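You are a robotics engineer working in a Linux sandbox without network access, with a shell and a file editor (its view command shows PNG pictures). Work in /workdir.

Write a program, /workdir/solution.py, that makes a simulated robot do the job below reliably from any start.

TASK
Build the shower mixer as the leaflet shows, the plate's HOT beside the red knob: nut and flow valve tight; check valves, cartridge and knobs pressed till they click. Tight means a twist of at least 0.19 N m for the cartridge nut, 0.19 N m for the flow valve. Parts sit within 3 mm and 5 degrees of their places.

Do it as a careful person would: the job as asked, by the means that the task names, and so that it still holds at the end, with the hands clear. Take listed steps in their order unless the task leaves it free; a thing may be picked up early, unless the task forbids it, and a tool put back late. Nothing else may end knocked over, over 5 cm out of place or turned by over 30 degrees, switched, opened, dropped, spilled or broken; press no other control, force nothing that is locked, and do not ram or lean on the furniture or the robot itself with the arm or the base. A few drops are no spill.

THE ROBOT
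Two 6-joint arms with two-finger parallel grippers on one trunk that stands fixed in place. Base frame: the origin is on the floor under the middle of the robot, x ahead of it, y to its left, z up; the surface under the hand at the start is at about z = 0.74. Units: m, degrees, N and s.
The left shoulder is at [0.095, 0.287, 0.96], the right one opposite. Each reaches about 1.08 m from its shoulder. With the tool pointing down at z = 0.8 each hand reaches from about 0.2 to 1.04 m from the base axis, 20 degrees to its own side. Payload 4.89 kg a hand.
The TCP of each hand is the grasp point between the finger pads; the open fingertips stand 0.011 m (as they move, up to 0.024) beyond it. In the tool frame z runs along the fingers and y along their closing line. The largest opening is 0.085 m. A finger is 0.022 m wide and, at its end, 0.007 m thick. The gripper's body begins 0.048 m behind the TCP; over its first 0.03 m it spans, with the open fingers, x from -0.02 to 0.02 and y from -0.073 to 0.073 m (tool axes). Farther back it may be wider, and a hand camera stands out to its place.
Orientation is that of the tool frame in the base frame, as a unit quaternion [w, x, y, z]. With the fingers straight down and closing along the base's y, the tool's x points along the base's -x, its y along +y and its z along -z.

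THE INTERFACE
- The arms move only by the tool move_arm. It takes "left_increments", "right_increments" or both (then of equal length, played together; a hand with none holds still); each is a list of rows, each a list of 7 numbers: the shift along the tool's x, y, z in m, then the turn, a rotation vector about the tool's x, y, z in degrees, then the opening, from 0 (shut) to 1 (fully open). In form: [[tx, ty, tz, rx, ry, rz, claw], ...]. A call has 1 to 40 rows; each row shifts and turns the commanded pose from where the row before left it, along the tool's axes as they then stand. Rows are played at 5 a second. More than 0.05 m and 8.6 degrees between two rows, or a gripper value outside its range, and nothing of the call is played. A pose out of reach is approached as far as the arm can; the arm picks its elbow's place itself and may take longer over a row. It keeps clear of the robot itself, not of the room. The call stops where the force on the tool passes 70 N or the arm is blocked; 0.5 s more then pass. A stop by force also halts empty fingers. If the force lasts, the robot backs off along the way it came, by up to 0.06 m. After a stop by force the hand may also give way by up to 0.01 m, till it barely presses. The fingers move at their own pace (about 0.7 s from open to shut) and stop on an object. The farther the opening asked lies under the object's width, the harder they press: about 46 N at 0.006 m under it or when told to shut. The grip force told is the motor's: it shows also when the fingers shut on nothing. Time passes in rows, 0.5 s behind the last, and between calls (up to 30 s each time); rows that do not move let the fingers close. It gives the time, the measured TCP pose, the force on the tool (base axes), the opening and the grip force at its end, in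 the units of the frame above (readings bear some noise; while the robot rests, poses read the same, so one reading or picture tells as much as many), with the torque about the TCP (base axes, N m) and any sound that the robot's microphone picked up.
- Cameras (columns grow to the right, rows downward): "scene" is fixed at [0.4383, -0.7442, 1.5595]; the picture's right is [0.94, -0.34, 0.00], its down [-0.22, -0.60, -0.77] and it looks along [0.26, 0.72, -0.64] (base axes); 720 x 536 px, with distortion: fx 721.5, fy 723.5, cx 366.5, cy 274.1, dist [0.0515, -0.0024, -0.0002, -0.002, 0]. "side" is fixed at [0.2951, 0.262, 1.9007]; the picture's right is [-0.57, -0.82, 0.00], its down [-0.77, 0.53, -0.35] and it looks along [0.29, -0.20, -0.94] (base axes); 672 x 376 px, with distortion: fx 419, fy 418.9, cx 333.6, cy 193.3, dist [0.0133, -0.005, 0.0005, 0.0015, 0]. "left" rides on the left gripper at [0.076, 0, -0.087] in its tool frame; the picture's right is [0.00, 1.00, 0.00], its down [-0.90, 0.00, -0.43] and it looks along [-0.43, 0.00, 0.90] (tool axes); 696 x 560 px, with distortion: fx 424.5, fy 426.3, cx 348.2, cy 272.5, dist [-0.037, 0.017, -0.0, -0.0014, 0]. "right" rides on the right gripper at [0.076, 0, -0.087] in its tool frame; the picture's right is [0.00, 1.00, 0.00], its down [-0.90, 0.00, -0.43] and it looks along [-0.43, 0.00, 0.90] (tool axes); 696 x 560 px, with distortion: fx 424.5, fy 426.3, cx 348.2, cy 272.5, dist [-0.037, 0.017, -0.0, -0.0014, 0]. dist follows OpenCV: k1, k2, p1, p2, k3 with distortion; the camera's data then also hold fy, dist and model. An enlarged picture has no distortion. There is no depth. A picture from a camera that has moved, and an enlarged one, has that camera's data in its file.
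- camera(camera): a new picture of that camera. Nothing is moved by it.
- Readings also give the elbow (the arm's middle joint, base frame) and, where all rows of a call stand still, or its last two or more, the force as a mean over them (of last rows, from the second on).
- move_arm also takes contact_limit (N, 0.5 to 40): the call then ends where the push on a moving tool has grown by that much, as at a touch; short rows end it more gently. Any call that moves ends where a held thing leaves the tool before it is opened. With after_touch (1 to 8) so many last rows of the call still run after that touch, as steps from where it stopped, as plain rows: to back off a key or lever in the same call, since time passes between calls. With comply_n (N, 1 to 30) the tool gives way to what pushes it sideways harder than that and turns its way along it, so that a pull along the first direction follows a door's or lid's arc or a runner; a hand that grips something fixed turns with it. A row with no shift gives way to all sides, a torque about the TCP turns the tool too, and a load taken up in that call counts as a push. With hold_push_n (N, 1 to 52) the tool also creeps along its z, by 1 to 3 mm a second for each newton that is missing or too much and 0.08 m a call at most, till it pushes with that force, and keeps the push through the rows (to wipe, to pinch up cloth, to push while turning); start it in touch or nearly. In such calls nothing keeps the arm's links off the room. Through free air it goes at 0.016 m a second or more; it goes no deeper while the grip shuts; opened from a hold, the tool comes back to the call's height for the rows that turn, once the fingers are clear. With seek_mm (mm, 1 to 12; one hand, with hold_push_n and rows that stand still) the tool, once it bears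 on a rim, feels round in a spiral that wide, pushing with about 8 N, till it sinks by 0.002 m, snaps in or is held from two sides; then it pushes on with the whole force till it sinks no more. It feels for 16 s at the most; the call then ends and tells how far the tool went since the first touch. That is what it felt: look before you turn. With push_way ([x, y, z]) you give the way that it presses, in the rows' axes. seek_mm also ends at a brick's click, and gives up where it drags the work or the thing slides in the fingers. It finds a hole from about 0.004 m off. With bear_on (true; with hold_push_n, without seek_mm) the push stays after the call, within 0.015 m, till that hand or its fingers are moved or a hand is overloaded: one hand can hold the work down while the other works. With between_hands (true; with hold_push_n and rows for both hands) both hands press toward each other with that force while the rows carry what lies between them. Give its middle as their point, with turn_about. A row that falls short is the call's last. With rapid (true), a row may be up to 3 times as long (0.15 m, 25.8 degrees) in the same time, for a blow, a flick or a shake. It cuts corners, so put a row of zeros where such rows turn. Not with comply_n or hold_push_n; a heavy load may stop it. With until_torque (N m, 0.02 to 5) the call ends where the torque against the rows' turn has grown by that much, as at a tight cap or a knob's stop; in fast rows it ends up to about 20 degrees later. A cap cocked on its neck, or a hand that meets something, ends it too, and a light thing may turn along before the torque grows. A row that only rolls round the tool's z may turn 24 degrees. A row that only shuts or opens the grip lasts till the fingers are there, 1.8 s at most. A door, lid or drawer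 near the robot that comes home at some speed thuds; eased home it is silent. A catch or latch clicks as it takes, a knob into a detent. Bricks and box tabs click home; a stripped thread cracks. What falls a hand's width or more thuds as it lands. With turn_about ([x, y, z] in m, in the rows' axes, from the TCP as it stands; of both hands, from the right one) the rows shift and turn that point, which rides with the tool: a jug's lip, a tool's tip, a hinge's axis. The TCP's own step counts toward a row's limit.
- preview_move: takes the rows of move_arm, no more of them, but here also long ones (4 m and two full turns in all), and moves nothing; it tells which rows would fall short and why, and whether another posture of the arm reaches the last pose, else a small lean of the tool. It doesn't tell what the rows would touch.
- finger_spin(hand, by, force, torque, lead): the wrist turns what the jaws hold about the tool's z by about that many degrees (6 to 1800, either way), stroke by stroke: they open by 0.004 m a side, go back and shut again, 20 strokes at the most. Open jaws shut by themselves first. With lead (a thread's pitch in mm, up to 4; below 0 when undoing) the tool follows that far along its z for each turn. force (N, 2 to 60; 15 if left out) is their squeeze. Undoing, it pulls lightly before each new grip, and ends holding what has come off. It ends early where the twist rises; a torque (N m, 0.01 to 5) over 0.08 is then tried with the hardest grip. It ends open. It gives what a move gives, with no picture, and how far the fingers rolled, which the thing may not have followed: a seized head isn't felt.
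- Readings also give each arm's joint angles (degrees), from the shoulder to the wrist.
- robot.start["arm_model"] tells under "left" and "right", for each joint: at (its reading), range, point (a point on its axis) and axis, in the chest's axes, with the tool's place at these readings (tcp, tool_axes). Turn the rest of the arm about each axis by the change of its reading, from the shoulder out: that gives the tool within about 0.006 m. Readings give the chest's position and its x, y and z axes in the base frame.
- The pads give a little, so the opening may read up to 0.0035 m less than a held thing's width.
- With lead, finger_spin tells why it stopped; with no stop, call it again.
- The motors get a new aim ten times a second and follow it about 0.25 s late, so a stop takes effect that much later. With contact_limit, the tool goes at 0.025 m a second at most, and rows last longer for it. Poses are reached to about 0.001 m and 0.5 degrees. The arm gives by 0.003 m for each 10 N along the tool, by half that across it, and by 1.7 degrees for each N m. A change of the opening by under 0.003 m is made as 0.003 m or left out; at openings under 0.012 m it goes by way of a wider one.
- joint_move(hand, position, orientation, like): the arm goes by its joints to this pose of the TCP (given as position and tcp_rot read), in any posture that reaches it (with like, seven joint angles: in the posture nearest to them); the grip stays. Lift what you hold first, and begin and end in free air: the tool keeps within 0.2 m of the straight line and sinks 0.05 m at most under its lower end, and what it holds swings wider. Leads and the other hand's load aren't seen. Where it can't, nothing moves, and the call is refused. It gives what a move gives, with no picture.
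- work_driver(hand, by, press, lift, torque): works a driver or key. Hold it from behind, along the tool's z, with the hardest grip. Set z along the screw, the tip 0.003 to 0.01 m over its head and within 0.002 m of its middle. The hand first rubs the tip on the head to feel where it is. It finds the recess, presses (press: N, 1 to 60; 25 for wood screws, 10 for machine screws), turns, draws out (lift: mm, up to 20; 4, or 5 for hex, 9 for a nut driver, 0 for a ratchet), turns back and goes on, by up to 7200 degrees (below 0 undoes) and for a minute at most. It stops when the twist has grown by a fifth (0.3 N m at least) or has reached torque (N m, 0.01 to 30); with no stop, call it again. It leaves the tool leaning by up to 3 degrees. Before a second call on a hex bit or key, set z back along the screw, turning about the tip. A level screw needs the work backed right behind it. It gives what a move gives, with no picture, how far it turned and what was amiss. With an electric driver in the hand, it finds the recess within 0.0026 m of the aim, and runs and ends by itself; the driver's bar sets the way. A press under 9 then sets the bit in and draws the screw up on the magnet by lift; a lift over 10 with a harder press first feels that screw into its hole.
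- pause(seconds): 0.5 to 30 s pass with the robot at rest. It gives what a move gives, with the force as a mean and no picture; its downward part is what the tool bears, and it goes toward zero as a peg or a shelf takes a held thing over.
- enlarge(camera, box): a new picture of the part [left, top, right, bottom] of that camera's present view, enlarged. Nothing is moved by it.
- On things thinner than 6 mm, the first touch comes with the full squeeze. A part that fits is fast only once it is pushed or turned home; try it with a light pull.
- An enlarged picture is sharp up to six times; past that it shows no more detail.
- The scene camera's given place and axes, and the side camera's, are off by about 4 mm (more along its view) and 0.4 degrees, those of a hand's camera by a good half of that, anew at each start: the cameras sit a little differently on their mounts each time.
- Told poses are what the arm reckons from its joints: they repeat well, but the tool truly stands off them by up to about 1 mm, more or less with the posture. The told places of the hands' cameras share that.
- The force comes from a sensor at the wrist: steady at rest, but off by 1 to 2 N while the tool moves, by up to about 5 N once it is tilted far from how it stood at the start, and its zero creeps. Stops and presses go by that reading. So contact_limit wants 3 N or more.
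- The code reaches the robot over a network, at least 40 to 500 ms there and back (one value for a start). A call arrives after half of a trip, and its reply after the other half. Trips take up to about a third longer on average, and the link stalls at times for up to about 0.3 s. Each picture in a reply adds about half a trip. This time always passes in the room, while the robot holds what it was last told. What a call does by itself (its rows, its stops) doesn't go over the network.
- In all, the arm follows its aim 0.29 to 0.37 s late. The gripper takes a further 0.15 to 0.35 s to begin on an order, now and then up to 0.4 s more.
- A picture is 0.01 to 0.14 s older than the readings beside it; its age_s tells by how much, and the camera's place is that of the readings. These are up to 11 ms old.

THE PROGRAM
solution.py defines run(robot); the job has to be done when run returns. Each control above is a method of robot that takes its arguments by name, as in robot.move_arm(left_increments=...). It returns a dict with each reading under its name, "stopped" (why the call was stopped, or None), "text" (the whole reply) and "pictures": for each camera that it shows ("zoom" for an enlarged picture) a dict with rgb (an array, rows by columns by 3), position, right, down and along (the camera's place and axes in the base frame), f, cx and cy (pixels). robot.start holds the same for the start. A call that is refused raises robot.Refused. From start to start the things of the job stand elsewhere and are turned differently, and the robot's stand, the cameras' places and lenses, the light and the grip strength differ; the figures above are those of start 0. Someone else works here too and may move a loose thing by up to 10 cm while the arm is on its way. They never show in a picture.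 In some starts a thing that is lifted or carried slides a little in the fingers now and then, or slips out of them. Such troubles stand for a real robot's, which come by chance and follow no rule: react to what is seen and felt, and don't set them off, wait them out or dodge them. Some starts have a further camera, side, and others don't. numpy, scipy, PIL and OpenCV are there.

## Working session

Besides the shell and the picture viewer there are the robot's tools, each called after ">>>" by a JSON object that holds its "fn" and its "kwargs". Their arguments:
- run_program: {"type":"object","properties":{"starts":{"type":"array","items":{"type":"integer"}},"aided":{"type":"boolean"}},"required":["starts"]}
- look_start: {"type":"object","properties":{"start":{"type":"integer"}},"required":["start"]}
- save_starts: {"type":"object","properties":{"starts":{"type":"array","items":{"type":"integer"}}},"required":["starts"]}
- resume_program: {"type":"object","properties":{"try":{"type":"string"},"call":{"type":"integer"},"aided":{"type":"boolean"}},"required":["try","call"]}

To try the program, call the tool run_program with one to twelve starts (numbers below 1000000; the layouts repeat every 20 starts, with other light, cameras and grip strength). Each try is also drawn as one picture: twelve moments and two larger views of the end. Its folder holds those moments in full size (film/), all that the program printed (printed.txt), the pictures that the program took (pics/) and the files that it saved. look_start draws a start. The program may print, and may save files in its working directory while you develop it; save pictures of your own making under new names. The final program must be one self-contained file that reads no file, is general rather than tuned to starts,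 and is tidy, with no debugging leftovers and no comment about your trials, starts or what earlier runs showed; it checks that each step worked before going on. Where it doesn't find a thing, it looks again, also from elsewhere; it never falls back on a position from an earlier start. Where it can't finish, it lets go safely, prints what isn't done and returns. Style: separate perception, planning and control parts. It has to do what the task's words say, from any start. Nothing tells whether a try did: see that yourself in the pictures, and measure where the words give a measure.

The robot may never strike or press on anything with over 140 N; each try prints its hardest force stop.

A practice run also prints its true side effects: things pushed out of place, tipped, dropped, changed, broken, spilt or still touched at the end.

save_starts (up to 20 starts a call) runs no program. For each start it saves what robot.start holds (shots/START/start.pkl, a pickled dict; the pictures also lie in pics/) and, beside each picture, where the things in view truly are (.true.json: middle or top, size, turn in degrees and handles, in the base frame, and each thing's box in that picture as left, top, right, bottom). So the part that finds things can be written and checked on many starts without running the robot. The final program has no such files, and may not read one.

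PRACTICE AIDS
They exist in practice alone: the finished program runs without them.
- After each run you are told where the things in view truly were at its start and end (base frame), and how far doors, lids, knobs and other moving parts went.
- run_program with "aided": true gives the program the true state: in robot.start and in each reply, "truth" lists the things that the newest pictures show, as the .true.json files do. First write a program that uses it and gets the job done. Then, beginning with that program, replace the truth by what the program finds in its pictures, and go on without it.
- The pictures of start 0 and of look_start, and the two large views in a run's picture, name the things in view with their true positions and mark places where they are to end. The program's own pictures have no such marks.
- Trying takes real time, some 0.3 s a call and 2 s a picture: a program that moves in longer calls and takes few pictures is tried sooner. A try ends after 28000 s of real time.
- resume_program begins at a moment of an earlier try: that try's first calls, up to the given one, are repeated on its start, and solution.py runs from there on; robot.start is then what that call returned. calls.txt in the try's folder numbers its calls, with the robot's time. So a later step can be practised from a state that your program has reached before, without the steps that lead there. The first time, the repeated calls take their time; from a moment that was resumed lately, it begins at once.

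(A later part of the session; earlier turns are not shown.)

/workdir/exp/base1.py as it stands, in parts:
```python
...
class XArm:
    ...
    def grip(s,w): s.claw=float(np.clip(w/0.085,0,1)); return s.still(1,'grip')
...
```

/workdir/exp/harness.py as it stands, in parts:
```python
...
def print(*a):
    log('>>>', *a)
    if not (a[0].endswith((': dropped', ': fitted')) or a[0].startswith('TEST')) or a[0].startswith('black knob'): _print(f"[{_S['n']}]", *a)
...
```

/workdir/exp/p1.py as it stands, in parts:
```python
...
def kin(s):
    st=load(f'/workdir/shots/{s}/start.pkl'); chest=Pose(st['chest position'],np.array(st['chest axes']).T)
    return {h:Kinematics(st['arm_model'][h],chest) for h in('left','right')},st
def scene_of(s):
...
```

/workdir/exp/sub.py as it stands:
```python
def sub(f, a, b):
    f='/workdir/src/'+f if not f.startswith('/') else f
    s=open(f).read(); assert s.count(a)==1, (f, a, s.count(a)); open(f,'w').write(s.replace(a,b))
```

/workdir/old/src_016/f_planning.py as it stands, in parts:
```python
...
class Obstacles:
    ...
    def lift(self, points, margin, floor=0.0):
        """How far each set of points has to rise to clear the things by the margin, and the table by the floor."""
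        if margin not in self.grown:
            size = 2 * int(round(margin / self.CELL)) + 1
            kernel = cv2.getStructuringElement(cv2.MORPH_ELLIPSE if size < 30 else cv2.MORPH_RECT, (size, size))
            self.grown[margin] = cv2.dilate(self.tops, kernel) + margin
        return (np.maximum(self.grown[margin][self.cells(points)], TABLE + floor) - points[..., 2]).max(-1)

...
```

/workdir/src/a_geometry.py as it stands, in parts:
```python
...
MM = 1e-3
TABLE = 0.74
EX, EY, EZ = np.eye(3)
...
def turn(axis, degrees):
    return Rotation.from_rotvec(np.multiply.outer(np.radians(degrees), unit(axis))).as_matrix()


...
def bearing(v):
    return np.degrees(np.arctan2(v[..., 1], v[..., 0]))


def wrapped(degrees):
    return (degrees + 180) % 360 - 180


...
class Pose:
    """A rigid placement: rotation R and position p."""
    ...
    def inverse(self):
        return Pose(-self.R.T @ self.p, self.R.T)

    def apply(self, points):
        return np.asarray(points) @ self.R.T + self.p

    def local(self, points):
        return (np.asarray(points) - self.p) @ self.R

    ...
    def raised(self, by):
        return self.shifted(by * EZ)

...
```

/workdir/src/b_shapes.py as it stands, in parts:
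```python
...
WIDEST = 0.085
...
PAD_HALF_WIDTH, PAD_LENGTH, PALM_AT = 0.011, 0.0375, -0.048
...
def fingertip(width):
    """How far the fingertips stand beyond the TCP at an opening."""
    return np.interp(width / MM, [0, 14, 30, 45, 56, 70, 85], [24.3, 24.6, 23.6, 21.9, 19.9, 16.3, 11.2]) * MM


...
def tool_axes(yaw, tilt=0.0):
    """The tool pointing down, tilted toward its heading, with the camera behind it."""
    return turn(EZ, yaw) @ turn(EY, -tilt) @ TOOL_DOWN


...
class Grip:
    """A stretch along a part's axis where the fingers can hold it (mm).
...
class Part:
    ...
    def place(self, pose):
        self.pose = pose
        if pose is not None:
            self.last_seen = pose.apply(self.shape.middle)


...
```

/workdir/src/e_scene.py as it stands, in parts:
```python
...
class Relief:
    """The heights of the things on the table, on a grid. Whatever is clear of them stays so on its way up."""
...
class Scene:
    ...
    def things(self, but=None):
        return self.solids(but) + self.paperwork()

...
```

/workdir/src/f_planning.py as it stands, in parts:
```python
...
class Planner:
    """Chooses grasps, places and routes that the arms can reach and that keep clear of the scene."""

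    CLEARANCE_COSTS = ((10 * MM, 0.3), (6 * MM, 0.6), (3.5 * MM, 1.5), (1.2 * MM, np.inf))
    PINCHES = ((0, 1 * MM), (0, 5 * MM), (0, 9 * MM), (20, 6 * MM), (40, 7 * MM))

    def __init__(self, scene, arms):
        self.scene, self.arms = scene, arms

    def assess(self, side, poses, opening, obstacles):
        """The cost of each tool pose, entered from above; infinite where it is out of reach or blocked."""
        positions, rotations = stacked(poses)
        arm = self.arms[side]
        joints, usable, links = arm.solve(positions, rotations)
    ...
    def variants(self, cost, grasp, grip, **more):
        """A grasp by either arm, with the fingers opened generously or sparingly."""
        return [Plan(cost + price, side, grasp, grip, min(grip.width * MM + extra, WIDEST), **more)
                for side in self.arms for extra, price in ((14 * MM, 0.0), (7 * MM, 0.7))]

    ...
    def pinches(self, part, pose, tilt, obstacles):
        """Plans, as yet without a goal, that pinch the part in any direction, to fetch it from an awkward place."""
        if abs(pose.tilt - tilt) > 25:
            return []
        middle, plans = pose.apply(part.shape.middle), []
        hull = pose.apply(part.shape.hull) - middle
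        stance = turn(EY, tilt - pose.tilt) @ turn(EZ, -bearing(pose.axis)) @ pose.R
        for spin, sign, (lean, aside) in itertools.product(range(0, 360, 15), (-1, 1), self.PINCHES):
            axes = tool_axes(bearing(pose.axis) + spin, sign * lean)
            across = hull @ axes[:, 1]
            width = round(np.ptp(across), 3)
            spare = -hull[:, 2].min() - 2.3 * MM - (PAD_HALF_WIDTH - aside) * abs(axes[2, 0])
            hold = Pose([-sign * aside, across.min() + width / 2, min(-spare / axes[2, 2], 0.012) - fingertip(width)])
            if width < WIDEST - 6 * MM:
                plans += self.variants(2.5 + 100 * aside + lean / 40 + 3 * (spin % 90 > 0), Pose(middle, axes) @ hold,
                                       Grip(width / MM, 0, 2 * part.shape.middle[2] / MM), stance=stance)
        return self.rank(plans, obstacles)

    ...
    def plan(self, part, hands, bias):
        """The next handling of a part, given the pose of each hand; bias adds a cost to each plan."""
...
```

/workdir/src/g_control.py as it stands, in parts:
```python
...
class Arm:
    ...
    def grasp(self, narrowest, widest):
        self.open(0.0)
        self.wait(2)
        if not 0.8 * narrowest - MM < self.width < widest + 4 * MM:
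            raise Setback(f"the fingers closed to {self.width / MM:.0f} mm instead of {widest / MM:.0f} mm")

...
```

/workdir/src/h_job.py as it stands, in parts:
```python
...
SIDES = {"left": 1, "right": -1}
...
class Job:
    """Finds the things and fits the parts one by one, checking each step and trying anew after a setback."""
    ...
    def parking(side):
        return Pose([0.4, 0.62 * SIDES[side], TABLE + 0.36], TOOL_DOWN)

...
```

```bash
cd /workdir && cat src/c_vision.py; cat exp/harness.py; cat lg.sh; ls runs | tail -12
```

```text
# ======================================================================================
# Perception: pictures and the fitting of shapes to their edges
# ======================================================================================


class Camera:
    """What is learnt about a hand's camera: its mounting error, its arm's offset and the tint it gives the table."""

    def __init__(self):
        self.correction, self.offset, self.table_tint = Pose(), np.zeros(3), np.zeros(3)


class View:
    """One picture with its camera; occluders are the boxes, each with its frame, that the hand fills."""

    def __init__(self, picture, camera, occluders=()):
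        self.rgb = np.asarray(picture["rgb"])
        axes = np.array([picture["right"], picture["down"], picture["along"]], float).T
        self.told = Pose(picture["position"], orthonormal(axes))
        self.camera, self.occluders = camera, occluders
        self.focal = np.array([picture["f"], picture.get("fy", picture["f"])], float)
        self.centre = np.array([picture["cx"], picture["cy"]], float)
        self.dist = np.array(picture.get("dist", np.zeros(5)), float)
        self.size = np.array(self.rgb.shape[1::-1])
        self.smooth = cv2.GaussianBlur(self.rgb.astype(np.float32), (0, 0), 0.8)

    @property
    def pose(self):
        return self.told.shifted(self.camera.offset) @ self.camera.correction

    def project(self, points, pose=None):
        q = (pose or self.pose).local(points)
        x, y = np.moveaxis(q[..., :2] / np.maximum(q[..., 2:], 1e-3), -1, 0)
        k1, k2, p1, p2, k3 = self.dist
        r2 = np.minimum(x * x + y * y, 2.0)
        k = 1 + r2 * (k1 + r2 * (k2 + r2 * k3))
        bent = [x * k + 2 * p1 * x * y + p2 * (r2 + 2 * x * x),
                y * k + p1 * (r2 + 2 * y * y) + 2 * p2 * x * y]
        return np.stack(bent, -1) * self.focal + self.centre

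    def rays(self, pixels):
        plain = (np.asarray(pixels, float).reshape(-1, 1, 2) - self.centre) / self.focal
        xy = cv2.undistortPoints(plain, np.eye(3), self.dist)[:, 0] if len(plain) else np.zeros((0, 2))
        return np.c_[xy, np.ones(len(xy))] @ self.pose.R.T

    def on_level(self, pixels, z):
        """Where the rays through the pixels meet the level plane at height z."""
        rays = self.rays(pixels)
        return self.pose.p + rays * (z - self.pose.p[2]) / np.minimum(rays[:, 2:], -1e-3)

    def pixels_per_metre(self, point):
        return self.focal[0] / max(self.pose.local(point)[2], 0.02)

    def sees(self, points, margin=3):
        uv = self.project(points)
        seen = ((uv >= margin) & (uv < self.size - margin)).all(-1)
        for pose, low, high in self.occluders:
            seen &= ~box_hides(pose.local(points), pose.local(self.pose.p), low, high)
        return seen


class EdgeSamples:
    """Points on the edges of a posed shape that a view should show, and how they move with the pose."""

    def __init__(self, view, shape, pose, freedoms, others=()):
        points, tangents = shape.edges(pose.local(view.pose.p))
        points, tangents = pose.apply(points), tangents @ pose.R.T
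        seen = view.sees(points)
        for other, other_pose in others:
            seen &= ~other.hides(other_pose.local(points), other_pose.local(view.pose.p))
        points, tangents = points[seen], tangents[seen]
        self.count = len(points)
        self.uv = view.project(points)
        self.along = unit(view.project(points + 1e-4 * tangents) - self.uv)
        self.across = np.c_[self.along[:, 1], -self.along[:, 0]]
        arms = points - pose.apply(shape.middle)
        moved = [view.project(points + 0.01 * (f[:3] + np.cross(f[3:], arms))) for f in freedoms]
        self.flow = (np.stack(moved, -1) - self.uv[..., None]) / 0.01
        self.jacobian = np.einsum("nd,ndk->nk", self.across, self.flow)


def edge_maps(view, scale, low, high, directions=12):
    """For a shrunk crop of the picture, how clearly each pixel is an edge across each direction."""
    crop = view.rgb[low[1]:high[1], low[0]:high[0]].astype(np.float32)
    size = np.maximum(np.round((high - low) * scale).astype(int), 4)
    small = cv2.GaussianBlur(cv2.resize(crop, tuple(size), interpolation=cv2.INTER_AREA), (0, 0), 0.6)
    gx = cv2.Scharr(small, cv2.CV_32F, 1, 0, scale=1 / 32)
    gy = cv2.Scharr(small, cv2.CV_32F, 0, 1, scale=1 / 32)
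    xx, xy, yy = ((a * b).sum(-1)[..., None] for a, b in ((gx, gx), (gx, gy), (gy, gy)))
    angles = np.arange(directions, dtype=np.float32) * np.float32(np.pi / directions)
    c, s = np.cos(angles), np.sin(angles)
    slope = np.sqrt(np.maximum(xx * c * c + 2 * xy * c * s + yy * s * s, 0))
    clear = np.maximum(slope - np.roll(slope, directions // 2, -1), 0) / (slope + 12)
    return cv2.GaussianBlur(clear, (0, 0), 0.6), size / (high - low)


def search_edges(view, samples, spread, offset, random):
    """Cross-entropy search for the pose step that lays most samples on edges, within about spread px."""
    pick = random.permutation(samples.count)[:350]
    uv, flow, across = samples.uv[pick], samples.flow[pick], samples.across[pick]
    low = np.clip(uv.min(0) - 3 * spread, 0, view.size - 8).astype(int)
    high = np.clip(uv.max(0) + 3 * spread, low + 8, view.size).astype(int)
    maps, scale = edge_maps(view, min(1.0, 2.5 / spread), low, high)
    bins = np.round(np.arctan2(across[:, 1], across[:, 0]) / np.pi * maps.shape[2]).astype(int) % maps.shape[2]
    free = flow.shape[2]
    cov = np.linalg.inv(samples.jacobian.T @ samples.jacobian / samples.count / spread ** 2 + np.eye(free))
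    mean = np.zeros(free)
    for tries in (250 * free, 300, 300, 300):
        steps = random.multivariate_normal(mean, cov, tries)
        steps[0] = mean
        at = ((uv + np.tensordot(steps, flow, (1, 2)) - low + 0.5) * scale).astype(int)
        columns, rows = np.clip(at[..., 0], 0, maps.shape[1] - 1), np.clip(at[..., 1], 0, maps.shape[0] - 1)
        score = maps[rows, columns, bins].mean(1) - 0.003 * ((offset + steps) ** 2).sum(1)
        best = steps[np.argsort(-score)[:16]]
        mean = best[0]
        cov = 0.8 * (best - mean).T @ (best - mean) / len(best) + 0.08 * cov
    return mean


def nearest_edges(view, samples, spread):
    """Distance (px) from each sample to the clearest edge near it, and that edge's clearness."""
    reach = np.ceil(2.5 * spread) + 2
    s = np.arange(-reach, reach + 0.1, 0.5)
    colours = 0
    for aside in (-1.5, 0.0, 1.5):
        at = samples.uv[:, None] + samples.across[:, None] * s[:, None] + aside * samples.along[:, None]
        colours += cv2.remap(view.smooth, at.astype(np.float32), None, cv2.INTER_CUBIC,
                             borderMode=cv2.BORDER_REPLICATE) / 3
    slope = np.linalg.norm(colours[:, 2:] - colours[:, :-2], axis=-1)
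    before, at, after, s = slope[:, :-2], slope[:, 1:-1], slope[:, 2:], s[2:-2]
    clear = np.where((at >= before) & (at > after), at ** 2 / (at ** 2 + 50), 0)
    row, k = np.arange(len(at)), (clear * np.exp(-0.5 * (s / spread) ** 2)).argmax(1)
    bend = np.minimum(before[row, k] - 2 * at[row, k] + after[row, k], -1e-6)
    return s[k] + np.clip(0.25 * (before[row, k] - after[row, k]) / bend, -0.5, 0.5), clear[row, k]


def fit_shape(view, shape, pose, freedoms, others=()):
    """Move a shape along its freedoms (twists of the size of their uncertainty) onto the picture's edges.

    Returns the pose and the share of the shape's edges that the picture confirms.
    """
    freedoms = np.array(freedoms, float)
    random = np.random.default_rng(0)
    offset = np.zeros(len(freedoms))
    samples = EdgeSamples(view, shape, pose, freedoms, others)
    if samples.count < 25:
        return pose, 0.0
    fine = max(1.0, 0.12 * MM * view.pixels_per_metre(pose.apply(shape.middle)))
    spread = np.sqrt((samples.jacobian ** 2).sum(1).mean())
    coarse = spread / 2.0 ** np.arange(8)
    stages = [(True, s) for s in coarse[coarse > 1.3 * fine]] + [(False, k * fine) for k in (2, 1.4, 1, 1)]
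    for searching, spread in stages:
        if searching:
            step = search_edges(view, samples, spread, offset, random)
        else:
            gaps, clear = nearest_edges(view, samples, spread)
            step = np.zeros(len(freedoms))
            for _ in range(5):
                weight = clear / (1 + ((gaps - samples.jacobian @ step) / (0.8 * spread)) ** 2) ** 2
                weighted = samples.jacobian.T * weight
                prior = 2 * fine ** 2
                step = np.linalg.solve(weighted @ samples.jacobian + prior * np.eye(len(step)),
                                       weighted @ gaps - prior * offset)
        offset += step
        pose = pose.twisted(step @ freedoms, pose.apply(shape.middle))
        samples = EdgeSamples(view, shape, pose, freedoms, others)
        if samples.count < 25:
            return pose, 0.0
    gaps, clear = nearest_edges(view, samples, fine)
    return pose, float(np.mean(clear * np.exp(-0.5 * (gaps / fine) ** 2)))


def shifts(size, *directions):
    return [np.r_[size * unit(d), 0, 0, 0] for d in directions]


def turns(degrees, *axes):
    return [np.r_[0, 0, 0, np.radians(degrees) * unit(a)] for a in axes]



def calibrate(camera, views, fits):
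    """Finds the camera's mounting error from the body's poses as fitted in several views; gives the body's pose."""
    marks = np.array([(0, BORE_Y, 70), (0, -BORE_Y, 70), (SOCKET_X, 0, 50), (-SOCKET_X, 0, 50)]
                     + list(itertools.product((-49, 49), (-95, 95), [18]))) * MM
    seen = [view.project(fit.apply(marks)) for view, fit in zip(views, fits)]

    def unpack(x):
        return Pose().twisted(x[:6], np.zeros(3)), Pose(x[6:9], turn(EZ, x[9]))

    def misses(x):
        correction, body = unpack(x)
        gaps = [(view.project(body.apply(marks), view.told @ correction) - pixels) / view.pixels_per_metre(body.p)
                for view, pixels in zip(views, seen)]
        return np.concatenate([np.ravel(gaps) / MM, x[:3] / 0.01, x[3:6] / 0.02])

    solution = optimize.least_squares(misses, np.r_[np.zeros(6), fits[0].p, fits[0].yaw], x_scale="jac")
    camera.correction, body = unpack(solution.x)
    return body


# ---------------- development harness ----------------
import time, pickle, sys, os, traceback
np.set_printoptions(precision=1, suppress=True, linewidth=250)
_LOG = open('log.txt', 'w')
_S = dict(n=0, t=0.0, pic=0, truth=None, t0=time.time())
RESUME = None
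def log(*a):
    _LOG.write(' '.join(str(x) for x in a) + '\n'); _LOG.flush()
_print = print
def print(*a):
    log('>>>', *a)
    if not (a[0].endswith((': dropped', ': fitted')) or a[0].startswith('TEST')) or a[0].startswith('black knob'): _print(f"[{_S['n']}]", *a)
def pp(p):
    return 'None' if p is None else f"{p.p*1e3} y{bearing(p.axis) if 5 < p.tilt < 175 else wrapped(p.yaw):.0f} t{p.tilt:.1f}"
class Logged:
    def __init__(self, robot):
        self._r, self.start, self.Refused = robot, robot.start, robot.Refused
    def __getattr__(self, name):
        f = getattr(self._r, name)
        def call(**k):
            fr = sys._getframe(2); who = []
            while fr and len(who) < 3:
                if fr.f_code.co_name not in ('play', 'follow', 'move', 'call', '_dropping_travel', '<genexpr>', '<listcomp>'): who.append(fr.f_code.co_name)
                fr = fr.f_back
            _S['n'] += 1
            r = f(**k)
            _S['t'] = r.get('time', _S['t'])
            if 'truth' in r: _S['truth'] = r['truth']
            side = k.get('hand') or k.get('camera') or ('left' if 'left_increments' in k else 'right')
            if name in ('camera', 'enlarge'):
                return r
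            opts = {a: (len(v) if a.endswith('increments') else v) for a, v in k.items() if a != 'hand'}
            opts = ' '.join(f"{a.split('_')[-1][:4]}={v}" for a, v in opts.items())
            extra = [l for l in r['text'].splitlines() if l.startswith('heard') or 'rolled' in l or 'seek' in l or 'felt' in l]
            w, x, y, z = r[side + '_tcp_rot']; P = Pose(r[side + '_position'], Rotation.from_quat([x, y, z, w]).as_matrix())
            st = (r['stopped'] or '').replace('the force on the tool changed by as much as was asked', 'touch').replace('stopped in row', '@')[:110]
            log(f"{_S['n']} {_S['t']:.0f}s {side[0]} {'<'.join(who)} {opts} p{P.p*1e3} y{wrapped(P.yaw):.0f} t{180-P.tilt:.0f} F{np.array(r[side+'_wrist_force'])} w{r[side+'_width']*1e3:.1f} {st} {extra or ''}")
            return r
        return call
_fit_shape = fit_shape
_trials = []
def fit_shape(view, shape, pose, freedoms, others=()):
    out, q = _fit_shape(view, shape, pose, freedoms, others)
    who = sys._getframe(1).f_code.co_name
    if who == 'identify': _trials.append((q, (view, shape, pose, out, q, others, who)))
    elif not (who == 'review' and q > FITTED_QUALITY): _show(view, shape, pose, out, q, others, who)
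    return out, q
_identify = Scene.identify
def _logged_identify(self, view, part, poses):
    _trials.clear(); r = _identify(self, view, part, poses)
    best = next((t for _, t in _trials if t[3] is r), None) or max(_trials, key=lambda t: t[0])[1]
    _show(*best, more=' '.join(f"{q*100:.0f}" for q, _ in _trials) + ('' if r else ' NONE'))
    return r
Scene.identify = _logged_identify
def _show(view, shape, pose, out, q, others, who, more=''):
    _S['pic'] += 1
    im = np.ascontiguousarray(view.rgb[:, :, ::-1]).copy()
    s = EdgeSamples(view, shape, out, shifts(1e-3, EX), others)
    if s.count:
        fine = max(1.0, 0.12 * MM * view.pixels_per_metre(out.apply(shape.middle)))
        g, c = nearest_edges(view, s, fine)
        for p, rr, ww in zip(s.uv, g, c):
            cv2.circle(im, tuple(np.round(p * 8).astype(int)), 9, (0, 255, 0) if abs(rr) < fine and ww > .3 else (255, 0, 255), -1, cv2.LINE_AA, 3)
    name = f"f{_S['n']:04d}_{_S['pic']:03d}_{who}"
    cv2.putText(im, f"{name} q{q:.2f}", (4, 18), 0, 0.6, (0, 255, 255), 2)
    cv2.imwrite(name + '.jpg', im, [cv2.IMWRITE_JPEG_QUALITY, 85])
    mid = out.apply(shape.middle); tr = ''
    if _S['truth'] and who in ('identify', 'fit_in_hand', 'seated'):
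        t = min(_S['truth'], key=lambda t: np.linalg.norm(mid - t['centre']))
        tr = f"truth {t['name']} d{(mid - t['centre'])*1e3} y{t['yaw']} t{t['tilt']}"
    log(f"   fit {name} q{q:.2f} {pp(out)} moved{(mid - pose.apply(shape.middle))*1e3} {pose.gap(out)[1]:.1f}deg {tr} {more}")
_examine = Job.examine
def _logged_examine(self, part, near):
    _save_state(self, 'exam'); n = _S['n']; t = time.process_time()
    r = _examine(self, part, near)
    log(f"   EXAMINE {n} {part.name} near {near*1e3} -> {pp(part.pose)} table={r and rests_on_table(part, part.pose)} cpu{time.process_time()-t:.0f}")
    return r
Job.examine = _logged_examine
DROPS = None
_travel = Job.travel
_dropped = collections.Counter()
def _dropping_travel(self, arm, goal):
    if DROPS and arm.load and sys._getframe(1).f_code.co_name == 'insert':
        rng = _S.setdefault('rng', np.random.default_rng(int(np.asarray(_S['start']['pictures']['left']['rgb']).sum()) + DROPS))
        k0 = _S.setdefault('k0', max(0, rng.integers(-2, 8)))
        part = arm.load.part
        if self.scene.parts.index(part) >= k0 and _dropped[part.name] < 1:
            _dropped[part.name] += 1
            route = self.planner.route(arm.side, arm.pose, goal, arm.load)
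            near = [k for k, p in enumerate(route) if self.scene.over_body(p.p, 0.01)]
            k = rng.choice(near + near[-1:])
            stop = route[k].shifted(rng.uniform(0, 1) ** 2 * (route[max(k - 1, 0)].p - route[k].p))
            arm.move(route[:k] + [stop], CARRYING)
            print(f"TEST DROP {part.name} at {self.scene.body.local((stop @ arm.load.pose).p)*1e3}")
            arm.opening = arm.width + 0.008; arm.wait(3); arm.opening = 0.0; arm.load = None
            arm.opening = arm.width; arm.rise(0.06); arm.open(0.0)
            raise Setback("dropped")
    return _travel(self, arm, goal)
Job.travel = _dropping_travel
_look = Arm.look
def _saving_look(self, target=None, size=None):
    v = _look(self, target, size)
    pickle.dump(dict(told=(v.told.p, v.told.R), focal=v.focal, centre=v.centre, dist=v.dist, side=self.side,
                     png=cv2.imencode('.jpg', v.rgb, [cv2.IMWRITE_JPEG_QUALITY, 97])[1], truth=_S['truth'],
                     cam=(self.camera.correction.p, self.camera.correction.R, self.camera.offset, self.camera.table_tint),
                     occ=[(p.p, p.R, lo, hi) for p, lo, hi in v.occluders]), open(f"v{_S['n']:04d}.pkl", 'wb'))
    return v
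Arm.look = _saving_look
_plan = Planner.plan
def _logged_plan(self, part, *a, **k):
    t = time.process_time(); p = _plan(self, part, *a, **k)
    log(f"   plan {part.name} at {pp(part.pose)}:", None if p is None else f"{p.side} cost{p.cost:.1f} fits={p.fits} grip{p.grip.width} grasp {p.grasp.p*1e3} y{wrapped(p.grasp.yaw):.0f} t{180-p.grasp.tilt:.0f} goal {pp(p.goal)}", f"cpu{time.process_time()-t:.1f}")
    return p
Planner.plan = _logged_plan
def _pk(p): return None if p is None else (p.p, p.R)
def _up(p): return None if p is None else Pose(*p)
def _save_state(self, kind):
    sc = self.scene
    pickle.dump(dict(outline=sc.outline, body=_pk(sc.body), leaflet=_pk(sc.leaflet), working=self.working,
                     parts=[(_pk(q.pose), q.last_seen, q.fitted) for q in sc.parts], start={k: v for k, v in _S['start'].items() if k != 'truth'},
                     cams={s: (_pk(a.camera.correction), a.camera.offset, a.camera.table_tint, a.opening) for s, a in self.arms.items()},
                     dropped=dict(_dropped),
                     readings={k: v for k, v in self.arms['left'].readings.items() if k.startswith(('left_', 'right_'))}),
                open(f"{kind}{_S['n']:04d}.pkl", 'wb'))
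_fit = Job.fit
def _saving_fit(self, part):
    if part.fitted: return
    _save_state(self, 'state')
    log(f"=== {part.name} call {_S['n']} real {time.time()-_S['t0']:.0f} cpu {time.process_time():.0f}")
    return _fit(self, part)
Job.fit = _saving_fit
_know = Job.get_to_know_the_table
def _resumed_know(self):
    if RESUME is None:
        _know(self)
        sc = self.scene
        log('body', pp(sc.body), 'leaflet', pp(sc.leaflet), {s: (a.camera.offset * 1e3, a.camera.correction.p * 1e3) for s, a in self.arms.items()})
        for q in sc.parts: log('  ', q.name, pp(q.pose))
        return
    d, sc = _S['state'], self.scene
    sc.outline, sc.body, sc.leaflet, self.working = d['outline'], _up(d['body']), _up(d['leaflet']), d['working']
    for q, (p, ls, f) in zip(sc.parts, d['parts']): q.pose, q.last_seen, q.fitted = _up(p), ls, f
    for s, (c, o, t, op) in d['cams'].items():
        a = self.arms[s]; a.camera.correction, a.camera.offset, a.camera.table_tint, a.opening = _up(c), o, t, op
    self.arms['left'].readings.update(d['readings']); _dropped.update(d.get('dropped', {})); _S['k0'] = 0
Job.get_to_know_the_table = _resumed_know
_run = run
def run(robot):
    r = Logged(robot)
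    if RESUME:
        _S['state'] = pickle.load(open(RESUME, 'rb')); r.start = _S['state']['start']; _S['n'] = int(RESUME[-8:-4])
    _S['start'] = r.start
    try:
        _run(r)
    except Exception:
        log(traceback.format_exc()); raise
    log(f"end real {time.time()-_S['t0']:.0f} cpu {time.process_time():.0f}")
#!/bin/bash
# lg.sh RUN FROM TO : log lines between call numbers
awk -v a=$2 -v b=$3 '{ if ($1 ~ /^[0-9]+$/) n=$1; if (n>=a && n<=b) print }' runs/$1/log.txt | sed 's/; the commanded pose.*//; s/ (left hand)//; s/ (right hand)//; s/  */ /g; s/\[ /[/g' | grep -v "identify q0\.[0-3]" | cut -c1-${4:-200}
022_start20
022_start21
022_start24
022_start25
022_start26
022_start27
023_start28
023_start29
023_start30
023_start31
023_start32
023_start33
```

```bash
cd /workdir && grep -n "spin<take" runs/023_start31/log.txt | cut -c1-400; N=$(grep "spin<take" runs/023_start31/log.txt | head -1 | cut -d' ' -f1); ./lg.sh 023_start31 $((N-22)) $((N+40)) 260
```

```text
384:357 918s l spin<take<handle by=-1440 forc=20 torq=0.6 lead=-1.6 p[677.6  83.8 827.1] y-45 t0 F[-0.1 -0.3  0.9] w65.9 the twist at the wrist rose to the torque asked for ['fingers rolled: -6.0']
407:380 1047s l spin<take<handle by=-1440 forc=20 torq=0.6 lead=-1.6 p[676.8  84.6 829.7] y153 t1 F[0.  0.1 0.6] w66.4  ['fingers rolled: -731.0']
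335 840s l wait<open<grasp incr=1 p[574.1 333. 765.7] y-7 t0 F[0. -0.3 1.2] w44.8 
336 841s l wait<grasp<take incr=2 p[574.1 333. 765.7] y-7 t0 F[-0.2 -0.1 1.5] w44.8 
337 848s l insert<handle<fit incr=32 p[676.3 83.6 887.2] y-61 t0 F[-0.3 -0.3 0.1] w44.8 
>>> TEST DROP cartridge nut at [-0. 48. 122.]
338 850s l wait<insert<handle incr=3 p[676.2 83.8 887.5] y-61 t0 F[-0.3 0.3 0.8] w52.8 
339 852s l rise<insert<handle incr=5 p[675.5 83.1 947.8] y-61 t0 F[-0.2 -0.1 0.2] w53.1 
340 854s l wait<open<insert incr=1 p[675.5 83.1 947.7] y-61 t0 F[-0.5 -0.4 0.5] w0.0 
>>> cartridge nut: dropped
341 856s l rise<back_off<fit incr=5 p[675.6 83.4 1007.6] y-61 t0 F[-0.1 0. 0.5] w0.0 
342 857s l travel<tour<examine incr=2 p[675.6 83.4 1007.5] y-61 t0 F[-0.3 0.1 0.6] w0.0 
343 860s l travel<tour<examine incr=8 p[644.9 99.6 957.5] y-29 t5 F[0.1 0. 1.3] w85.1 
345 865s l travel<tour<examine incr=16 p[589.9 -23.7 897.8] y52 t29 F[-0.3 0.2 1. ] w85.1 
347 872s l travel<tour<examine incr=29 p[719.8 212. 892.8] y-109 t29 F[0.3 -0.1 1.5] w85.1 
349 886s l travel<tour<visit incr=16 p[669. 87.8 928.4] y-28 t5 F[0.2 0.2 1.1] w85.1 
 fit f0350_043_identify q0.72 [676.3 84.4 801. ] y-133 t0.8 moved[0.1 1.6 0.5] 3.2deg truth cartridge nut d[-0.5 0.4 -0. ] y134.0 t0 72 29 72 30 41 32 20 27 71 23 72 29
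 EXAMINE 341 cartridge nut near [675.5 83.1 948.4] -> [676.3 84.4 801. ] y-133 t0.8 table=False cpu13
 plan cartridge nut at [676.3 84.4 801. ] y-133 t0.8: left cost0.4 fits=True grip45 grasp [676.7 84.4 826.9] y-58 t1 goal [676.6 84.1 796. ] y-136 t0.0 cpu0.8
351 893s l travel<approach<handle incr=7 p[677.1 84.8 906.5] y-59 t1 F[-0.3 0.3 1.5] w85.1 
 fit f0353_044_identify q0.74 [676.7 84.7 801.3] y-133 t0.7 moved[0.3 0.2 0.3] 0.6deg truth cartridge nut d[-0.3 0.6 0.3] y134.0 t0 74 28
 plan cartridge nut at [676.7 84.7 801.3] y-133 t0.7: left cost0.4 fits=True grip45 grasp [676.9 84.5 827.2] y-58 t1 goal [676.6 84.1 796. ] y-136 t0.0 cpu0.9
354 897s l wait<open<take incr=1 p[677.1 84.7 906.6] y-58 t1 F[-0.1 -0.1 1.2] w59.2 
355 898s l take<handle<fit incr=2 p[677.1 84.6 906.6] y-58 t1 F[0. -0.1 0.9] w59.2 
356 903s l feel<take<handle incr=22 limi=4.0 p[677.6 84.1 827.3] y-58 t0 F[0. -0.4 1. ] w59.2 
357 918s l spin<take<handle by=-1440 forc=20 torq=0.6 lead=-1.6 p[677.6 83.8 827.1] y-45 t0 F[-0.1 -0.3 0.9] w65.9 the twist at the wrist rose to the torque asked for ['fingers rolled: -6.0']
358 920s l wait<open<grasp incr=1 p[677.6 83.8 827.2] y-45 t0 F[-0.4 -0.3 1. ] w44.8 
359 921s l wait<grasp<take incr=2 p[677.6 83.8 827.2] y-45 t0 F[-0.5 -0.4 0.8] w44.8 
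360 923s l travel<insert<handle incr=7 p[676.9 84.3 833.8] y-45 t1 F[2.7 0.7 -3.9] w44.0 @ 4: the force on the tool passed its limit at 70 N (the readings are from after the stop); the co 
>>> cartridge nut: stopped in row 4: the force on the tool passed its limit at 70 N (the readings are from after the stop)
361 925s l wait<back_off<fit incr=4 p[676.9 84.3 833.8] y-45 t1 F[-0.3 -0.1 0.2] w44.0 
362 926s l travel<set_aside<back_off incr=32 p[677. 84.8 889. ] y-45 t1 F[-0.6 -0.2 0.2] w25.6 @ 4: the held thing left the tool
363 928s l wait<back_off<fit incr=4 p[677. 84.6 888.8] y-45 t1 F[-0.5 -0.1 0.7] w0.0 
364 930s l rise<back_off<fit incr=5 p[677. 84.7 949.3] y-45 t1 F[0.3 0. 0.5] w0.0 
365 932s l travel<tour<examine incr=2 p[677.1 84.7 949.1] y-45 t1 F[0. -0.3 0. ] w0.0 
366 934s l travel<tour<examine incr=5 p[646.1 101.8 947.8] y-28 t6 F[0.4 -0.6 0.9] w85.1 
368 939s l travel<tour<examine incr=16 p[591.3 -22.4 897.6] y51 t30 F[-0.7 -0.2 1.2] w85.1 
370 946s l travel<tour<examine incr=29 p[719.5 215. 892.6] y-108 t30 F[0. 0.2 1.1] w85.1 
372 959s l travel<tour<visit incr=16 p[667. 88.4 926.8] y-29 t6 F[-0.1 0.3 0.9] w85.1 
 fit f0373_045_identify q0.72 [676.5 84.6 801.2] y125 t0.8 moved[0.3 0.6 1.7] 0.8deg truth cartridge nut d[-0.4 0.5 0.2] y124.0 t0 72 30 71 38 41 22 19 27 27 20 71 30
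 EXAMINE 364 cartridge nut near [677. 84.6 889.5] -> [676.5 84.6 801.2] y125 t0.8 table=False cpu13
 plan cartridge nut at [676.5 84.6 801.2] y125 t0.8: left cost0.4 fits=True grip45 grasp [676.8 84.4 827.1] y-55 t1 goal [676.6 84.1 796. ] y119 t0.0 cpu0.8
374 966s l travel<approach<handle incr=7 p[676.9 84.7 906.2] y-55 t1 F[-0.5 -0.2 1.2] w85.1 
 fit f0376_046_identify q0.75 [676.6 84.9 801.1] y125 t0.7 moved[0.1 0.3 -0.2] 0.2deg truth cartridge nut d[-0.3 0.8 0.1] y124.0 t0 75 31
 plan cartridge nut at [676.6 84.9 801.1] y125 t0.7: left cost0.4 fits=True grip45 grasp [676.8 84.6 827. ] y-55 t1 goal [676.6 84.1 796. ] y119 t0.0 cpu0.8
377 970s l wait<open<take incr=1 p[676.9 84.7 906.1] y-55 t1 F[-0.3 0.3 1.4] w59.2 
378 972s l take<handle<fit incr=2 p[676.8 84.6 906. ] y-55 t1 F[-0.2 0. 1.2] w59.2 
379 977s l feel<take<handle incr=21 limi=4.0 p[677. 83.8 825.7] y-55 t1 F[-0.2 -0.2 1.7] w59.2 
380 1047s l spin<take<handle by=-1440 forc=20 torq=0.6 lead=-1.6 p[676.8 84.6 829.7] y153 t1 F[0. 0.1 0.6] w66.4 ['fingers rolled: -731.0']
381 1049s l wait<open<grasp incr=1 p[676.7 84.5 829.8] y153 t1 F[-0.2 0.1 0.8] w44.0 
382 1050s l wait<grasp<take incr=2 p[676.7 84.5 829.8] y153 t1 F[0.2 0.3 0.8] w44.0 
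383 1060s l travel<insert<handle incr=40 p[677.1 84.2 868.7] y-54 t0 F[-0.3 -0.1 -0.1] w44.0 
384 1061s l travel<insert<handle incr=2 p[677.1 84.2 868.4] y-61 t0 F[0.2 -0.1 0.2] w44.0 
385 1063s l feel<insert<handle incr=6 limi=4.0 p[677.1 84.1 885.4] y-61 t1 F[-0.4 -0.2 -0.4] w44.0 
 fit f0386_047_fit_in_hand q0.73 [676.5 85.4 856.1] y119 t2.3 moved[0. 0.1 -4.6] 1.9deg truth cartridge nut d[-0.2 0. 0.1] y-95.0 t2 
 fit f0387_048_body_shift q0.58 [675.8 36.3 740.1] y-1 t0.0 moved[-0.1 0.2 0.1] 0.0deg 
388 1066s l feel<insert<handle incr=2 limi=4.0 p[676.1 84.4 884.6] y-61 t2 F[0.2 -0.4 -0.1] w44.0 
389 1073s l feel<engage<insert incr=33 limi=4.0 p[676.7 84.4 830.5] y-61 t2 F[-0.5 -0.5 2. ] w44.0 @ 30: touch
390 1074s l feel<engage<insert incr=6 limi=4.0 p[676.7 84.4 830.5] y-61 t2 F[0.9 -3.2 1.4] w44.0 @ 3: touch
391 1076s l wait<push<fasten incr=6 n=6 p[676.7 84.4 830.5] y-61 t2 F[-0.1 -2.3 4.7] w44.0 
392 1078s l wait<push<fasten incr=4 n=2 p[676.7 84.4 830.5] y-61 t2 F[1. -2.6 0.5] w44.0 
393 1080s l wait<open<fasten incr=1 p[676.3 85.4 829.7] y-61 t2 F[0.3 -0.1 1. ] w57.6 
394 1081s l feel<fasten<handle incr=2 limi=4.0 p[677.2 84.3 829.9] y-61 t0 F[-0.1 0. 1.1] w57.6 
395 1136s l spin<fasten<handle by=720 forc=20 torq=0.3 lead=1.6 p[676.6 84.2 827.4] y-60 t1 F[-0.2 -0.3 0.6] w66.4 ['fingers rolled: 720.0']
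396 1178s l spin<fasten<handle by=720 forc=20 torq=0.3 lead=1.6 p[676.6 84.6 826.5] y-9 t1 F[-0.6 0.2 0.4] w66.4 the twist at the wrist rose to the torque asked for ['fingers rolled: 343.0']
397 1180s l rise<fasten<handle incr=6 p[676.5 84.6 901.7] y-9 t1 F[0. -0.3 -0.1] w66.4 
```

```bash
cd /workdir && grep -h "spin<take" runs/*/log.txt | cut -c1-420; echo; grep -h "spin<" runs/023_start3[03]/log.txt | cut -c1-420
```

```text
357 918s l spin<take<handle by=-1440 forc=20 torq=0.6 lead=-1.6 p[677.6  83.8 827.1] y-45 t0 F[-0.1 -0.3  0.9] w65.9 the twist at the wrist rose to the torque asked for ['fingers rolled: -6.0']
380 1047s l spin<take<handle by=-1440 forc=20 torq=0.6 lead=-1.6 p[676.8  84.6 829.7] y153 t1 F[0.  0.1 0.6] w66.4  ['fingers rolled: -731.0']

332 883s l spin<fasten<handle by=720 forc=20 torq=0.3 lead=1.6 p[724.   85.3 822.2] y-60 t1 F[-0.5  1.  -0.7] w66.8  ['fingers rolled: 720.0']
333 924s l spin<fasten<handle by=720 forc=20 torq=0.3 lead=1.6 p[723.2  85.6 821.4] y-8 t0 F[-0.2  0.9 -0.2] w66.8 the twist at the wrist rose to the torque asked for ['fingers rolled: 336.0']
432 1207s r spin<fasten<handle by=720 forc=20 torq=0.3 lead=1.5 p[722.4 -11.1 836.5] y30 t1 F[-0.1 -0.8 -0.1] w52.1  ['fingers rolled: 720.0']
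433 1248s r spin<fasten<handle by=720 forc=20 torq=0.3 lead=1.5 p[722.2 -11.4 835.5] y32 t1 F[-0.8 -0.7  0.5] w52.1 the twist at the wrist rose to the torque asked for ['fingers rolled: 341.0']
187 556s l spin<fasten<handle by=720 forc=20 torq=0.3 lead=1.6 p[794.3 -20.4 823.2] y-70 t1 F[-1.1  0.7  0. ] w66.9  ['fingers rolled: 720.0']
188 598s l spin<fasten<handle by=720 forc=20 torq=0.3 lead=1.6 p[794.8 -20.4 822.4] y-20 t1 F[-1.2  1.  -0.9] w66.5 the twist at the wrist rose to the torque asked for ['fingers rolled: 356.0']
230 752s r spin<fasten<handle by=720 forc=20 torq=0.3 lead=1.5 p[ 777.5 -114.6  835.7] y21 t0 F[-0.1  1.2 -0.2] w52.1  ['fingers rolled: 720.0']
231 793s r spin<fasten<handle by=720 forc=20 torq=0.3 lead=1.5 p[ 777.7 -114.6  835.2] y22 t1 F[ 0.4  0.5 -0.4] w52.1 the twist at the wrist rose to the torque asked for ['fingers rolled: 341.0']
```

```bash
cd /workdir && cat exp/sub.py; cat exp/p8.py; cat exp/par.sh; for s in 29 32; do grep -E "^body|EXAMINE|plan .*None" runs/023_start$s/log.txt | cut -c1-200 | head -6; ls runs/023_start$s/exam*; done
```

```text
def sub(f, a, b):
    f='/workdir/src/'+f if not f.startswith('/') else f
    s=open(f).read(); assert s.count(a)==1, (f, a, s.count(a)); open(f,'w').write(s.replace(a,b))
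from p1 import *
# random dropped parts (rolled till they touch something): is there a plan, and a route to it?
def cases(s,sc,q,rng,N=4):
    rel=Relief(sc.things(but=q))
    clear=lambda pose: rel.lift(pose.apply(q.shape.surface),0.1*MM,-1)<0 and sc.inset(pose.p)>0.03
    for trial in range(N):
        for _ in range(50):
            tilt=rng.choice(q.rests) if rng.random()<.6 else q.rests[0]
            at=sc.body.p+0.25*np.sqrt(rng.random())*heading(rng.uniform(0,360))
            pose=Pose(at,turn(EZ,rng.uniform(0,360))@turn(EY,tilt)); pose=pose.raised(TABLE-pose.apply(q.shape.hull)[:,2].min())
            if clear(pose): break
        if tilt==90:
            for _ in range(rng.integers(0,200)):
                nxt=pose.shifted(MM*pose.R[:,1])
                if not clear(nxt): break
                pose=nxt
        yield trial,pose
if __name__=='__main__':
  for s in map(int,sys.argv[1:]):
    t=time.time(); sc=scene_of(s); K,st=kin(s); pl=Planner(sc,K); rng=np.random.default_rng(s); n=0; worst=0; kinds=collections.Counter()
    for q in sc.parts:
        if q.pose is None: continue
        for trial,pose in list(cases(s,sc,q,rng)):
            q.place(pose); n+=1
            hands={side:Job.parking(side) for side in SIDES}
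            for side in SIDES:
                v=pl.viewpoints(side,q.last_seen,0.2+q.shape.radius)
                if v and trial%2: hands[side]=v[0]
            t1=time.time(); plan=pl.plan(q,hands,lambda p:0); worst=max(worst,time.time()-t1)
            if plan: kinds['F' if plan.fits else ('T' if plan.grip in q.grips else 'P')+str(round(pose.tilt/90))+str(round(plan.goal.tilt/90))]+=1
            else:
                L=Pose(sc.leaflet.p,turn(EZ,sc.leaflet.yaw))
                print(s,trial,q.name,'at',(q.last_seen[:2]*1e3).round(),'t%.0f'%pose.tilt,'leaf',(L.local(q.last_seen)[:2]*1e3).round(),'body',(sc.body.local(q.last_seen)[:2]*1e3).round(),'ax%.0f'%wrapped(bearing(pose.axis)-sc.body.yaw),'room %.0f'%(1e3*Relief(sc.things(but=q)).room(q.last_seen)),'opts',len(pl.options(q,Relief(sc.things(but=q)))),flush=True)
        q.fitted=True
    print(s,n,'t=%.0f worst %.0f'%(time.time()-t,worst),' '.join(f'{k}:{v}' for k,v in sorted(kinds.items())),flush=True)
#!/bin/bash
export OMP_NUM_THREADS=1
python3 $1 0 1 2 3 4 5 6 7 8 9 > ../tmp/a.txt 2>&1 & python3 $1 10 11 12 13 14 15 16 17 18 19 > ../tmp/b.txt 2>&1; wait; cat ../tmp/a.txt ../tmp/b.txt
body [715.5  45.1 740. ] y8 t0.0 leaflet [880.1 -35.2 740.5] y10 t27.0 {'left': (array([ 0.,  0., -0.]), array([-3.1, -0.7,  1.6])), 'right': (array([-0.5,  0.2, -0.3]), array([0.3, 0.5, 3.3]))}
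   EXAMINE 89 blue check valve near [655.8  18.6 884.8] -> [618.5 -24.4 746.7] y18 t90.0 table=True cpu8
   EXAMINE 204 red check valve near [703.8  39.3 910.5] -> [723.4  22.  787.7] y112 t90.0 table=False cpu8
   plan red check valve at [723.4  22.  787.7] y112 t90.0: None cpu0.4
   EXAMINE 214 red check valve near [719.   32.7 787.7] -> [723.   21.8 788.2] y112 t89.9 table=False cpu8
   plan red check valve at [723.   21.8 788.2] y112 t89.9: None cpu0.4
runs/023_start29/exam0089.pkl
runs/023_start29/exam0204.pkl
runs/023_start29/exam0214.pkl
runs/023_start29/exam0223.pkl
runs/023_start29/exam0232.pkl
runs/023_start29/exam0241.pkl
runs/023_start29/exam0254.pkl
runs/023_start29/exam0263.pkl
runs/023_start29/exam0276.pkl
runs/023_start29/exam0285.pkl
runs/023_start29/exam0294.pkl
runs/023_start29/exam0311.pkl
runs/023_start29/exam0320.pkl
runs/023_start29/exam0329.pkl
body [809.5  82.1 740. ] y1 t0.0 leaflet [982.   77.5 740.5] y4 t27.0 {'left': (array([0. , 0. , 0.6]), array([-3.9, -2.9, -0.6])), 'right': (array([-0.5, -0.1,  0.4]), array([ 0.5,  1.1, -0.2]))}
   EXAMINE 52 blue check valve near [594.2 -91.2 783.2] -> [573.7 -68.4 746.7] y-102 t90.0 table=True cpu5
   EXAMINE 94 blue check valve near [789.5  81.1 899.5] -> [788.3 101.1 787.6] y-10 t90.1 table=False cpu8
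   plan blue check valve at [788.3 101.1 787.6] y-10 t90.1: None cpu0.4
   EXAMINE 104 blue check valve near [799.6  99.1 787.5] -> [788.1 101.2 787.5] y-10 t90.1 table=False cpu8
   plan blue check valve at [788.1 101.2 787.5] y-10 t90.1: None cpu0.4
runs/023_start32/exam0052.pkl
runs/023_start32/exam0094.pkl
runs/023_start32/exam0104.pkl
runs/023_start32/exam0113.pkl
runs/023_start32/exam0122.pkl
runs/023_start32/exam0131.pkl
runs/023_start32/exam0140.pkl
runs/023_start32/exam0149.pkl
runs/023_start32/exam0158.pkl
runs/023_start32/exam0167.pkl
runs/023_start32/exam0176.pkl
runs/023_start32/exam0185.pkl
runs/023_start32/exam0194.pkl
runs/023_start32/exam0203.pkl
```

```bash
cd /workdir && cp -r src old/src_019 && cat exp/p1.py | head -40 && cd exp && python3 - <<'E'
from sub import sub
sub('f_planning.py','''    PINCHES = ((0, 1 * MM), (0, 5 * MM), (0, 9 * MM), (20, 6 * MM), (40, 7 * MM))
''','''    PINCHES = ((0, 1 * MM, 0), (0, 5 * MM, 0), (0, 9 * MM, 0), (20, 6 * MM, 0), (40, 7 * MM, 0),
               (0, 1 * MM, 0.6), (0, 5 * MM, 0.6), (0, 9 * MM, 0.6), (0, 2 * MM, 0.8), (0, 7 * MM, 0.8))
''')
sub('f_planning.py','''        """Plans, as yet without a goal, that pinch the part in any direction, to fetch it from an awkward place."""
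''','''        """Plans, as yet without a goal, that pinch the part in any direction, to fetch it from an awkward place.

        Each kind of pinch has the tool's lean, the pads' offset and the share of the part's height left under them.
        """
''')
sub('f_planning.py','''        for spin, sign, (lean, aside) in itertools.product(range(0, 360, 15), (-1, 1), self.PINCHES):
            axes = tool_axes(bearing(pose.axis) + spin, sign * lean)
            across = hull @ axes[:, 1]
            width = round(np.ptp(across), 3)
            spare = -hull[:, 2].min() - 2.3 * MM - (PAD_HALF_WIDTH - aside) * abs(axes[2, 0])
            hold = Pose([-sign * aside, across.min() + width / 2, min(-spare / axes[2, 2], 0.012) - fingertip(width)])
            if width < WIDEST - 6 * MM:
                plans += self.variants(2.5 + 100 * aside + lean / 40 + 3 * (spin % 90 > 0), Pose(middle, axes) @ hold,
                                       Grip(width / MM, 0, 2 * part.shape.middle[2] / MM), stance=stance)
''','''        for spin, sign, (lean, aside, share) in itertools.product(range(0, 360, 15), (-1, 1), self.PINCHES):
            axes = tool_axes(bearing(pose.axis) + spin, sign * lean)
            across = hull @ axes[:, 1]
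            width = round(np.ptp(across), 3)
            under = max(2.3 * MM, share * np.ptp(hull[:, 2]))
            spare = -hull[:, 2].min() - under - (PAD_HALF_WIDTH - aside) * abs(axes[2, 0])
            hold = Pose([-sign * aside, across.min() + width / 2, min(-spare / axes[2, 2], 0.012) - fingertip(width)])
            if width < WIDEST - 6 * MM and (share == 0 or spin % 180 == 0 or tilt % 180 == 0):
                cost = 2.5 + 100 * aside + lean / 40 + 3 * (spin % 90 > 0) + 3 * share
                plans += self.variants(cost, Pose(middle, axes) @ hold,
                                       Grip(width / MM, 0, 2 * part.shape.middle[2] / MM), stance=stance)
''')
E
cat > p9.py <<'E'
from p1 import *
# valves lying on the block
s=int(sys.argv[1]); sc=scene_of(s); K,st=kin(s); pl=Planner(sc,K); rng=np.random.default_rng(s)
hands={side:Job.parking(side) for side in SIDES}
def test(q,pose,tag=''):
    q.place(pose); plan=pl.plan(q,hands,lambda p:0)
    print(tag,q.name[:4],(sc.body.local(q.last_seen)*1e3).round(1),'ax%.0f'%wrapped(bearing(pose.axis)-sc.body.yaw), None if plan is None else 'cost %.1f w%.0f tips z %.1f lean %.0f'%(plan.cost,plan.grip.width,(plan.grasp.p[2]-fingertip(plan.grip.width*MM)-TABLE)*1e3,180-plan.grasp.tilt)); q.pose=None
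    return plan
b=Pose([.8095,.0821,.74],turn(EZ,1)); test(sc.parts[0],sc.body@b.inverse()@Pose([.7883,.1011,.7876],turn(EZ,-10)@turn(EY,90)),'s32')
for k in (0,1):
    q=sc.parts[k]; rel=Relief(sc.things(but=q)); n=0
    if k: b=Pose([.7155,.0451,.74],turn(EZ,8)); test(q,sc.body@b.inverse()@Pose([.7234,.022,.7877],turn(EZ,112)@turn(EY,90)),'s29')
    while n<8:
        pose=sc.body@Pose([rng.uniform(-.028,.028),rng.uniform(-.03,.03),.06],turn(EZ,rng.uniform(0,360))@turn(EY,90))@Pose(-q.shape.middle)
        pose=pose.raised(rel.lift(pose.apply(q.shape.surface),0.1*MM))
        if pose.p[2]<TABLE+(.053 if n<6 else .058): n+=1; test(q,pose)
    q.fitted=True
E
python3 p9.py 9
```

```text
from lib import *
from truth import *
import os
def old_views(s):
    V=[]; cams=[Camera(),Camera()]
    for k in range(6):
        pic=load(survey_dir(s)+f'/sv{k}.pkl'); T=Pose(*pic['tool'])
        V.append(View(pic,cams[k>1],[(T,lo,hi) for lo,hi in np.vstack([finger_boxes(pic['width']),PALM_BOXES[:1]])]))
    learn_table_tint(cams[0],V[:2]); learn_table_tint(cams[1],V[2:]); return V
def kin(s):
    st=load(f'/workdir/shots/{s}/start.pkl'); chest=Pose(st['chest position'],np.array(st['chest axes']).T)
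    return {h:Kinematics(st['arm_model'][h],chest) for h in('left','right')},st
def scene_of(s):
    f=f'/workdir/tmp/scene{s}.pkl'; sc=Scene()
    if not os.path.exists(f):
        E=[Evidence(v) for v in old_views(s)]; sc.find_fixtures(E); sc.find_parts(E)
        pickle.dump((sc.outline,[(p.p,p.R) if p else None for p in [sc.body,sc.leaflet]+[q.pose for q in sc.parts]]),open(f,'wb'))
    sc.outline,P=load(f); P=[Pose(*p) if p else None for p in P]; sc.body,sc.leaflet=P[:2]
    if abs(wrapped(sc.body.yaw))>90: sc.body=sc.body@Pose(R=turn(EZ,180))
    for q,p in zip(sc.parts,P[2:]):
        if p: q.place(p)
    return sc
if __name__=='__main__':
  for s in map(int,sys.argv[1:]):
    t=time.time(); sc=scene_of(s); T=truth(s); l=sc.body.inverse()@sc.leaflet
    out=f'{s} leaf {l.p[:2]*1e3} {wrapped(l.yaw):.0f}'
    for q in sc.parts:
        if q.pose is None: out+=' MISSING '+q.name; continue
        tt=min(T,key=lambda t:np.linalg.norm(q.last_seen[:2]-t['centre'][:2])); e=np.linalg.norm(q.last_seen[:2]-tt['centre'][:2])
        if e>.01 or abs(tt['tilt']-q.pose.tilt)>20 or tt['name'].split()[-1]!=q.name.split()[-1]: out+=f" [{q.name}->{tt['name']} {e*1e3:.0f} tilt {q.pose.tilt:.0f}]"
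    print(out,'t=%.0f'%(time.time()-t),flush=True)
s32 blue [-9.6 17.2 47.6] ax-11 None
 blue [20.2 25.1 52.6] ax10 cost 18.8 w26 tips z 48.2 lean 0
 blue [-27.7  19.8  46.8] ax-6 cost 18.0 w13 tips z 50.8 lean 0
 blue [21.4 24.8 51.9] ax-105 cost 19.0 w26 tips z 49.8 lean 20
 blue [ 15.8 -25.3  52.6] ax-25 cost 15.1 w23 tips z 48.2 lean 0
 blue [-23.8 -29.6  50.4] ax65 None
 blue [-24.9 -22.5  50.7] ax-34 cost 16.0 w13 tips z 54.7 lean 0
 blue [ 5.7 17.5 51.2] ax-142 cost 19.2 w24 tips z 49.2 lean 20
 blue [ 4.  17.7 53. ] ax-136 cost 19.2 w24 tips z 50.9 lean 20
s29 red  [  1.8 -12.8  47.7] ax104 None
 red  [ 26.7 -22.5  46.8] ax-17 None
 red  [-12.9  18.6  46.8] ax171 None
 red  [24.2 23.1 52. ] ax102 cost 15.8 w13 tips z 53.4 lean 0
 red  [-21.7  24.4  51.8] ax128 cost 18.9 w25 tips z 47.4 lean 0
 red  [-13.7 -22.9  51.2] ax-145 None
 red  [27.  21.1 46.8] ax164 cost 17.5 w13 tips z 50.8 lean 0
 red  [ 17.9 -14.   56.8] ax62 cost 11.3 w13 tips z 52.3 lean 40
 red  [-23.8  18.1  53.6] ax-9 cost 16.3 w23 tips z 51.5 lean 20
```

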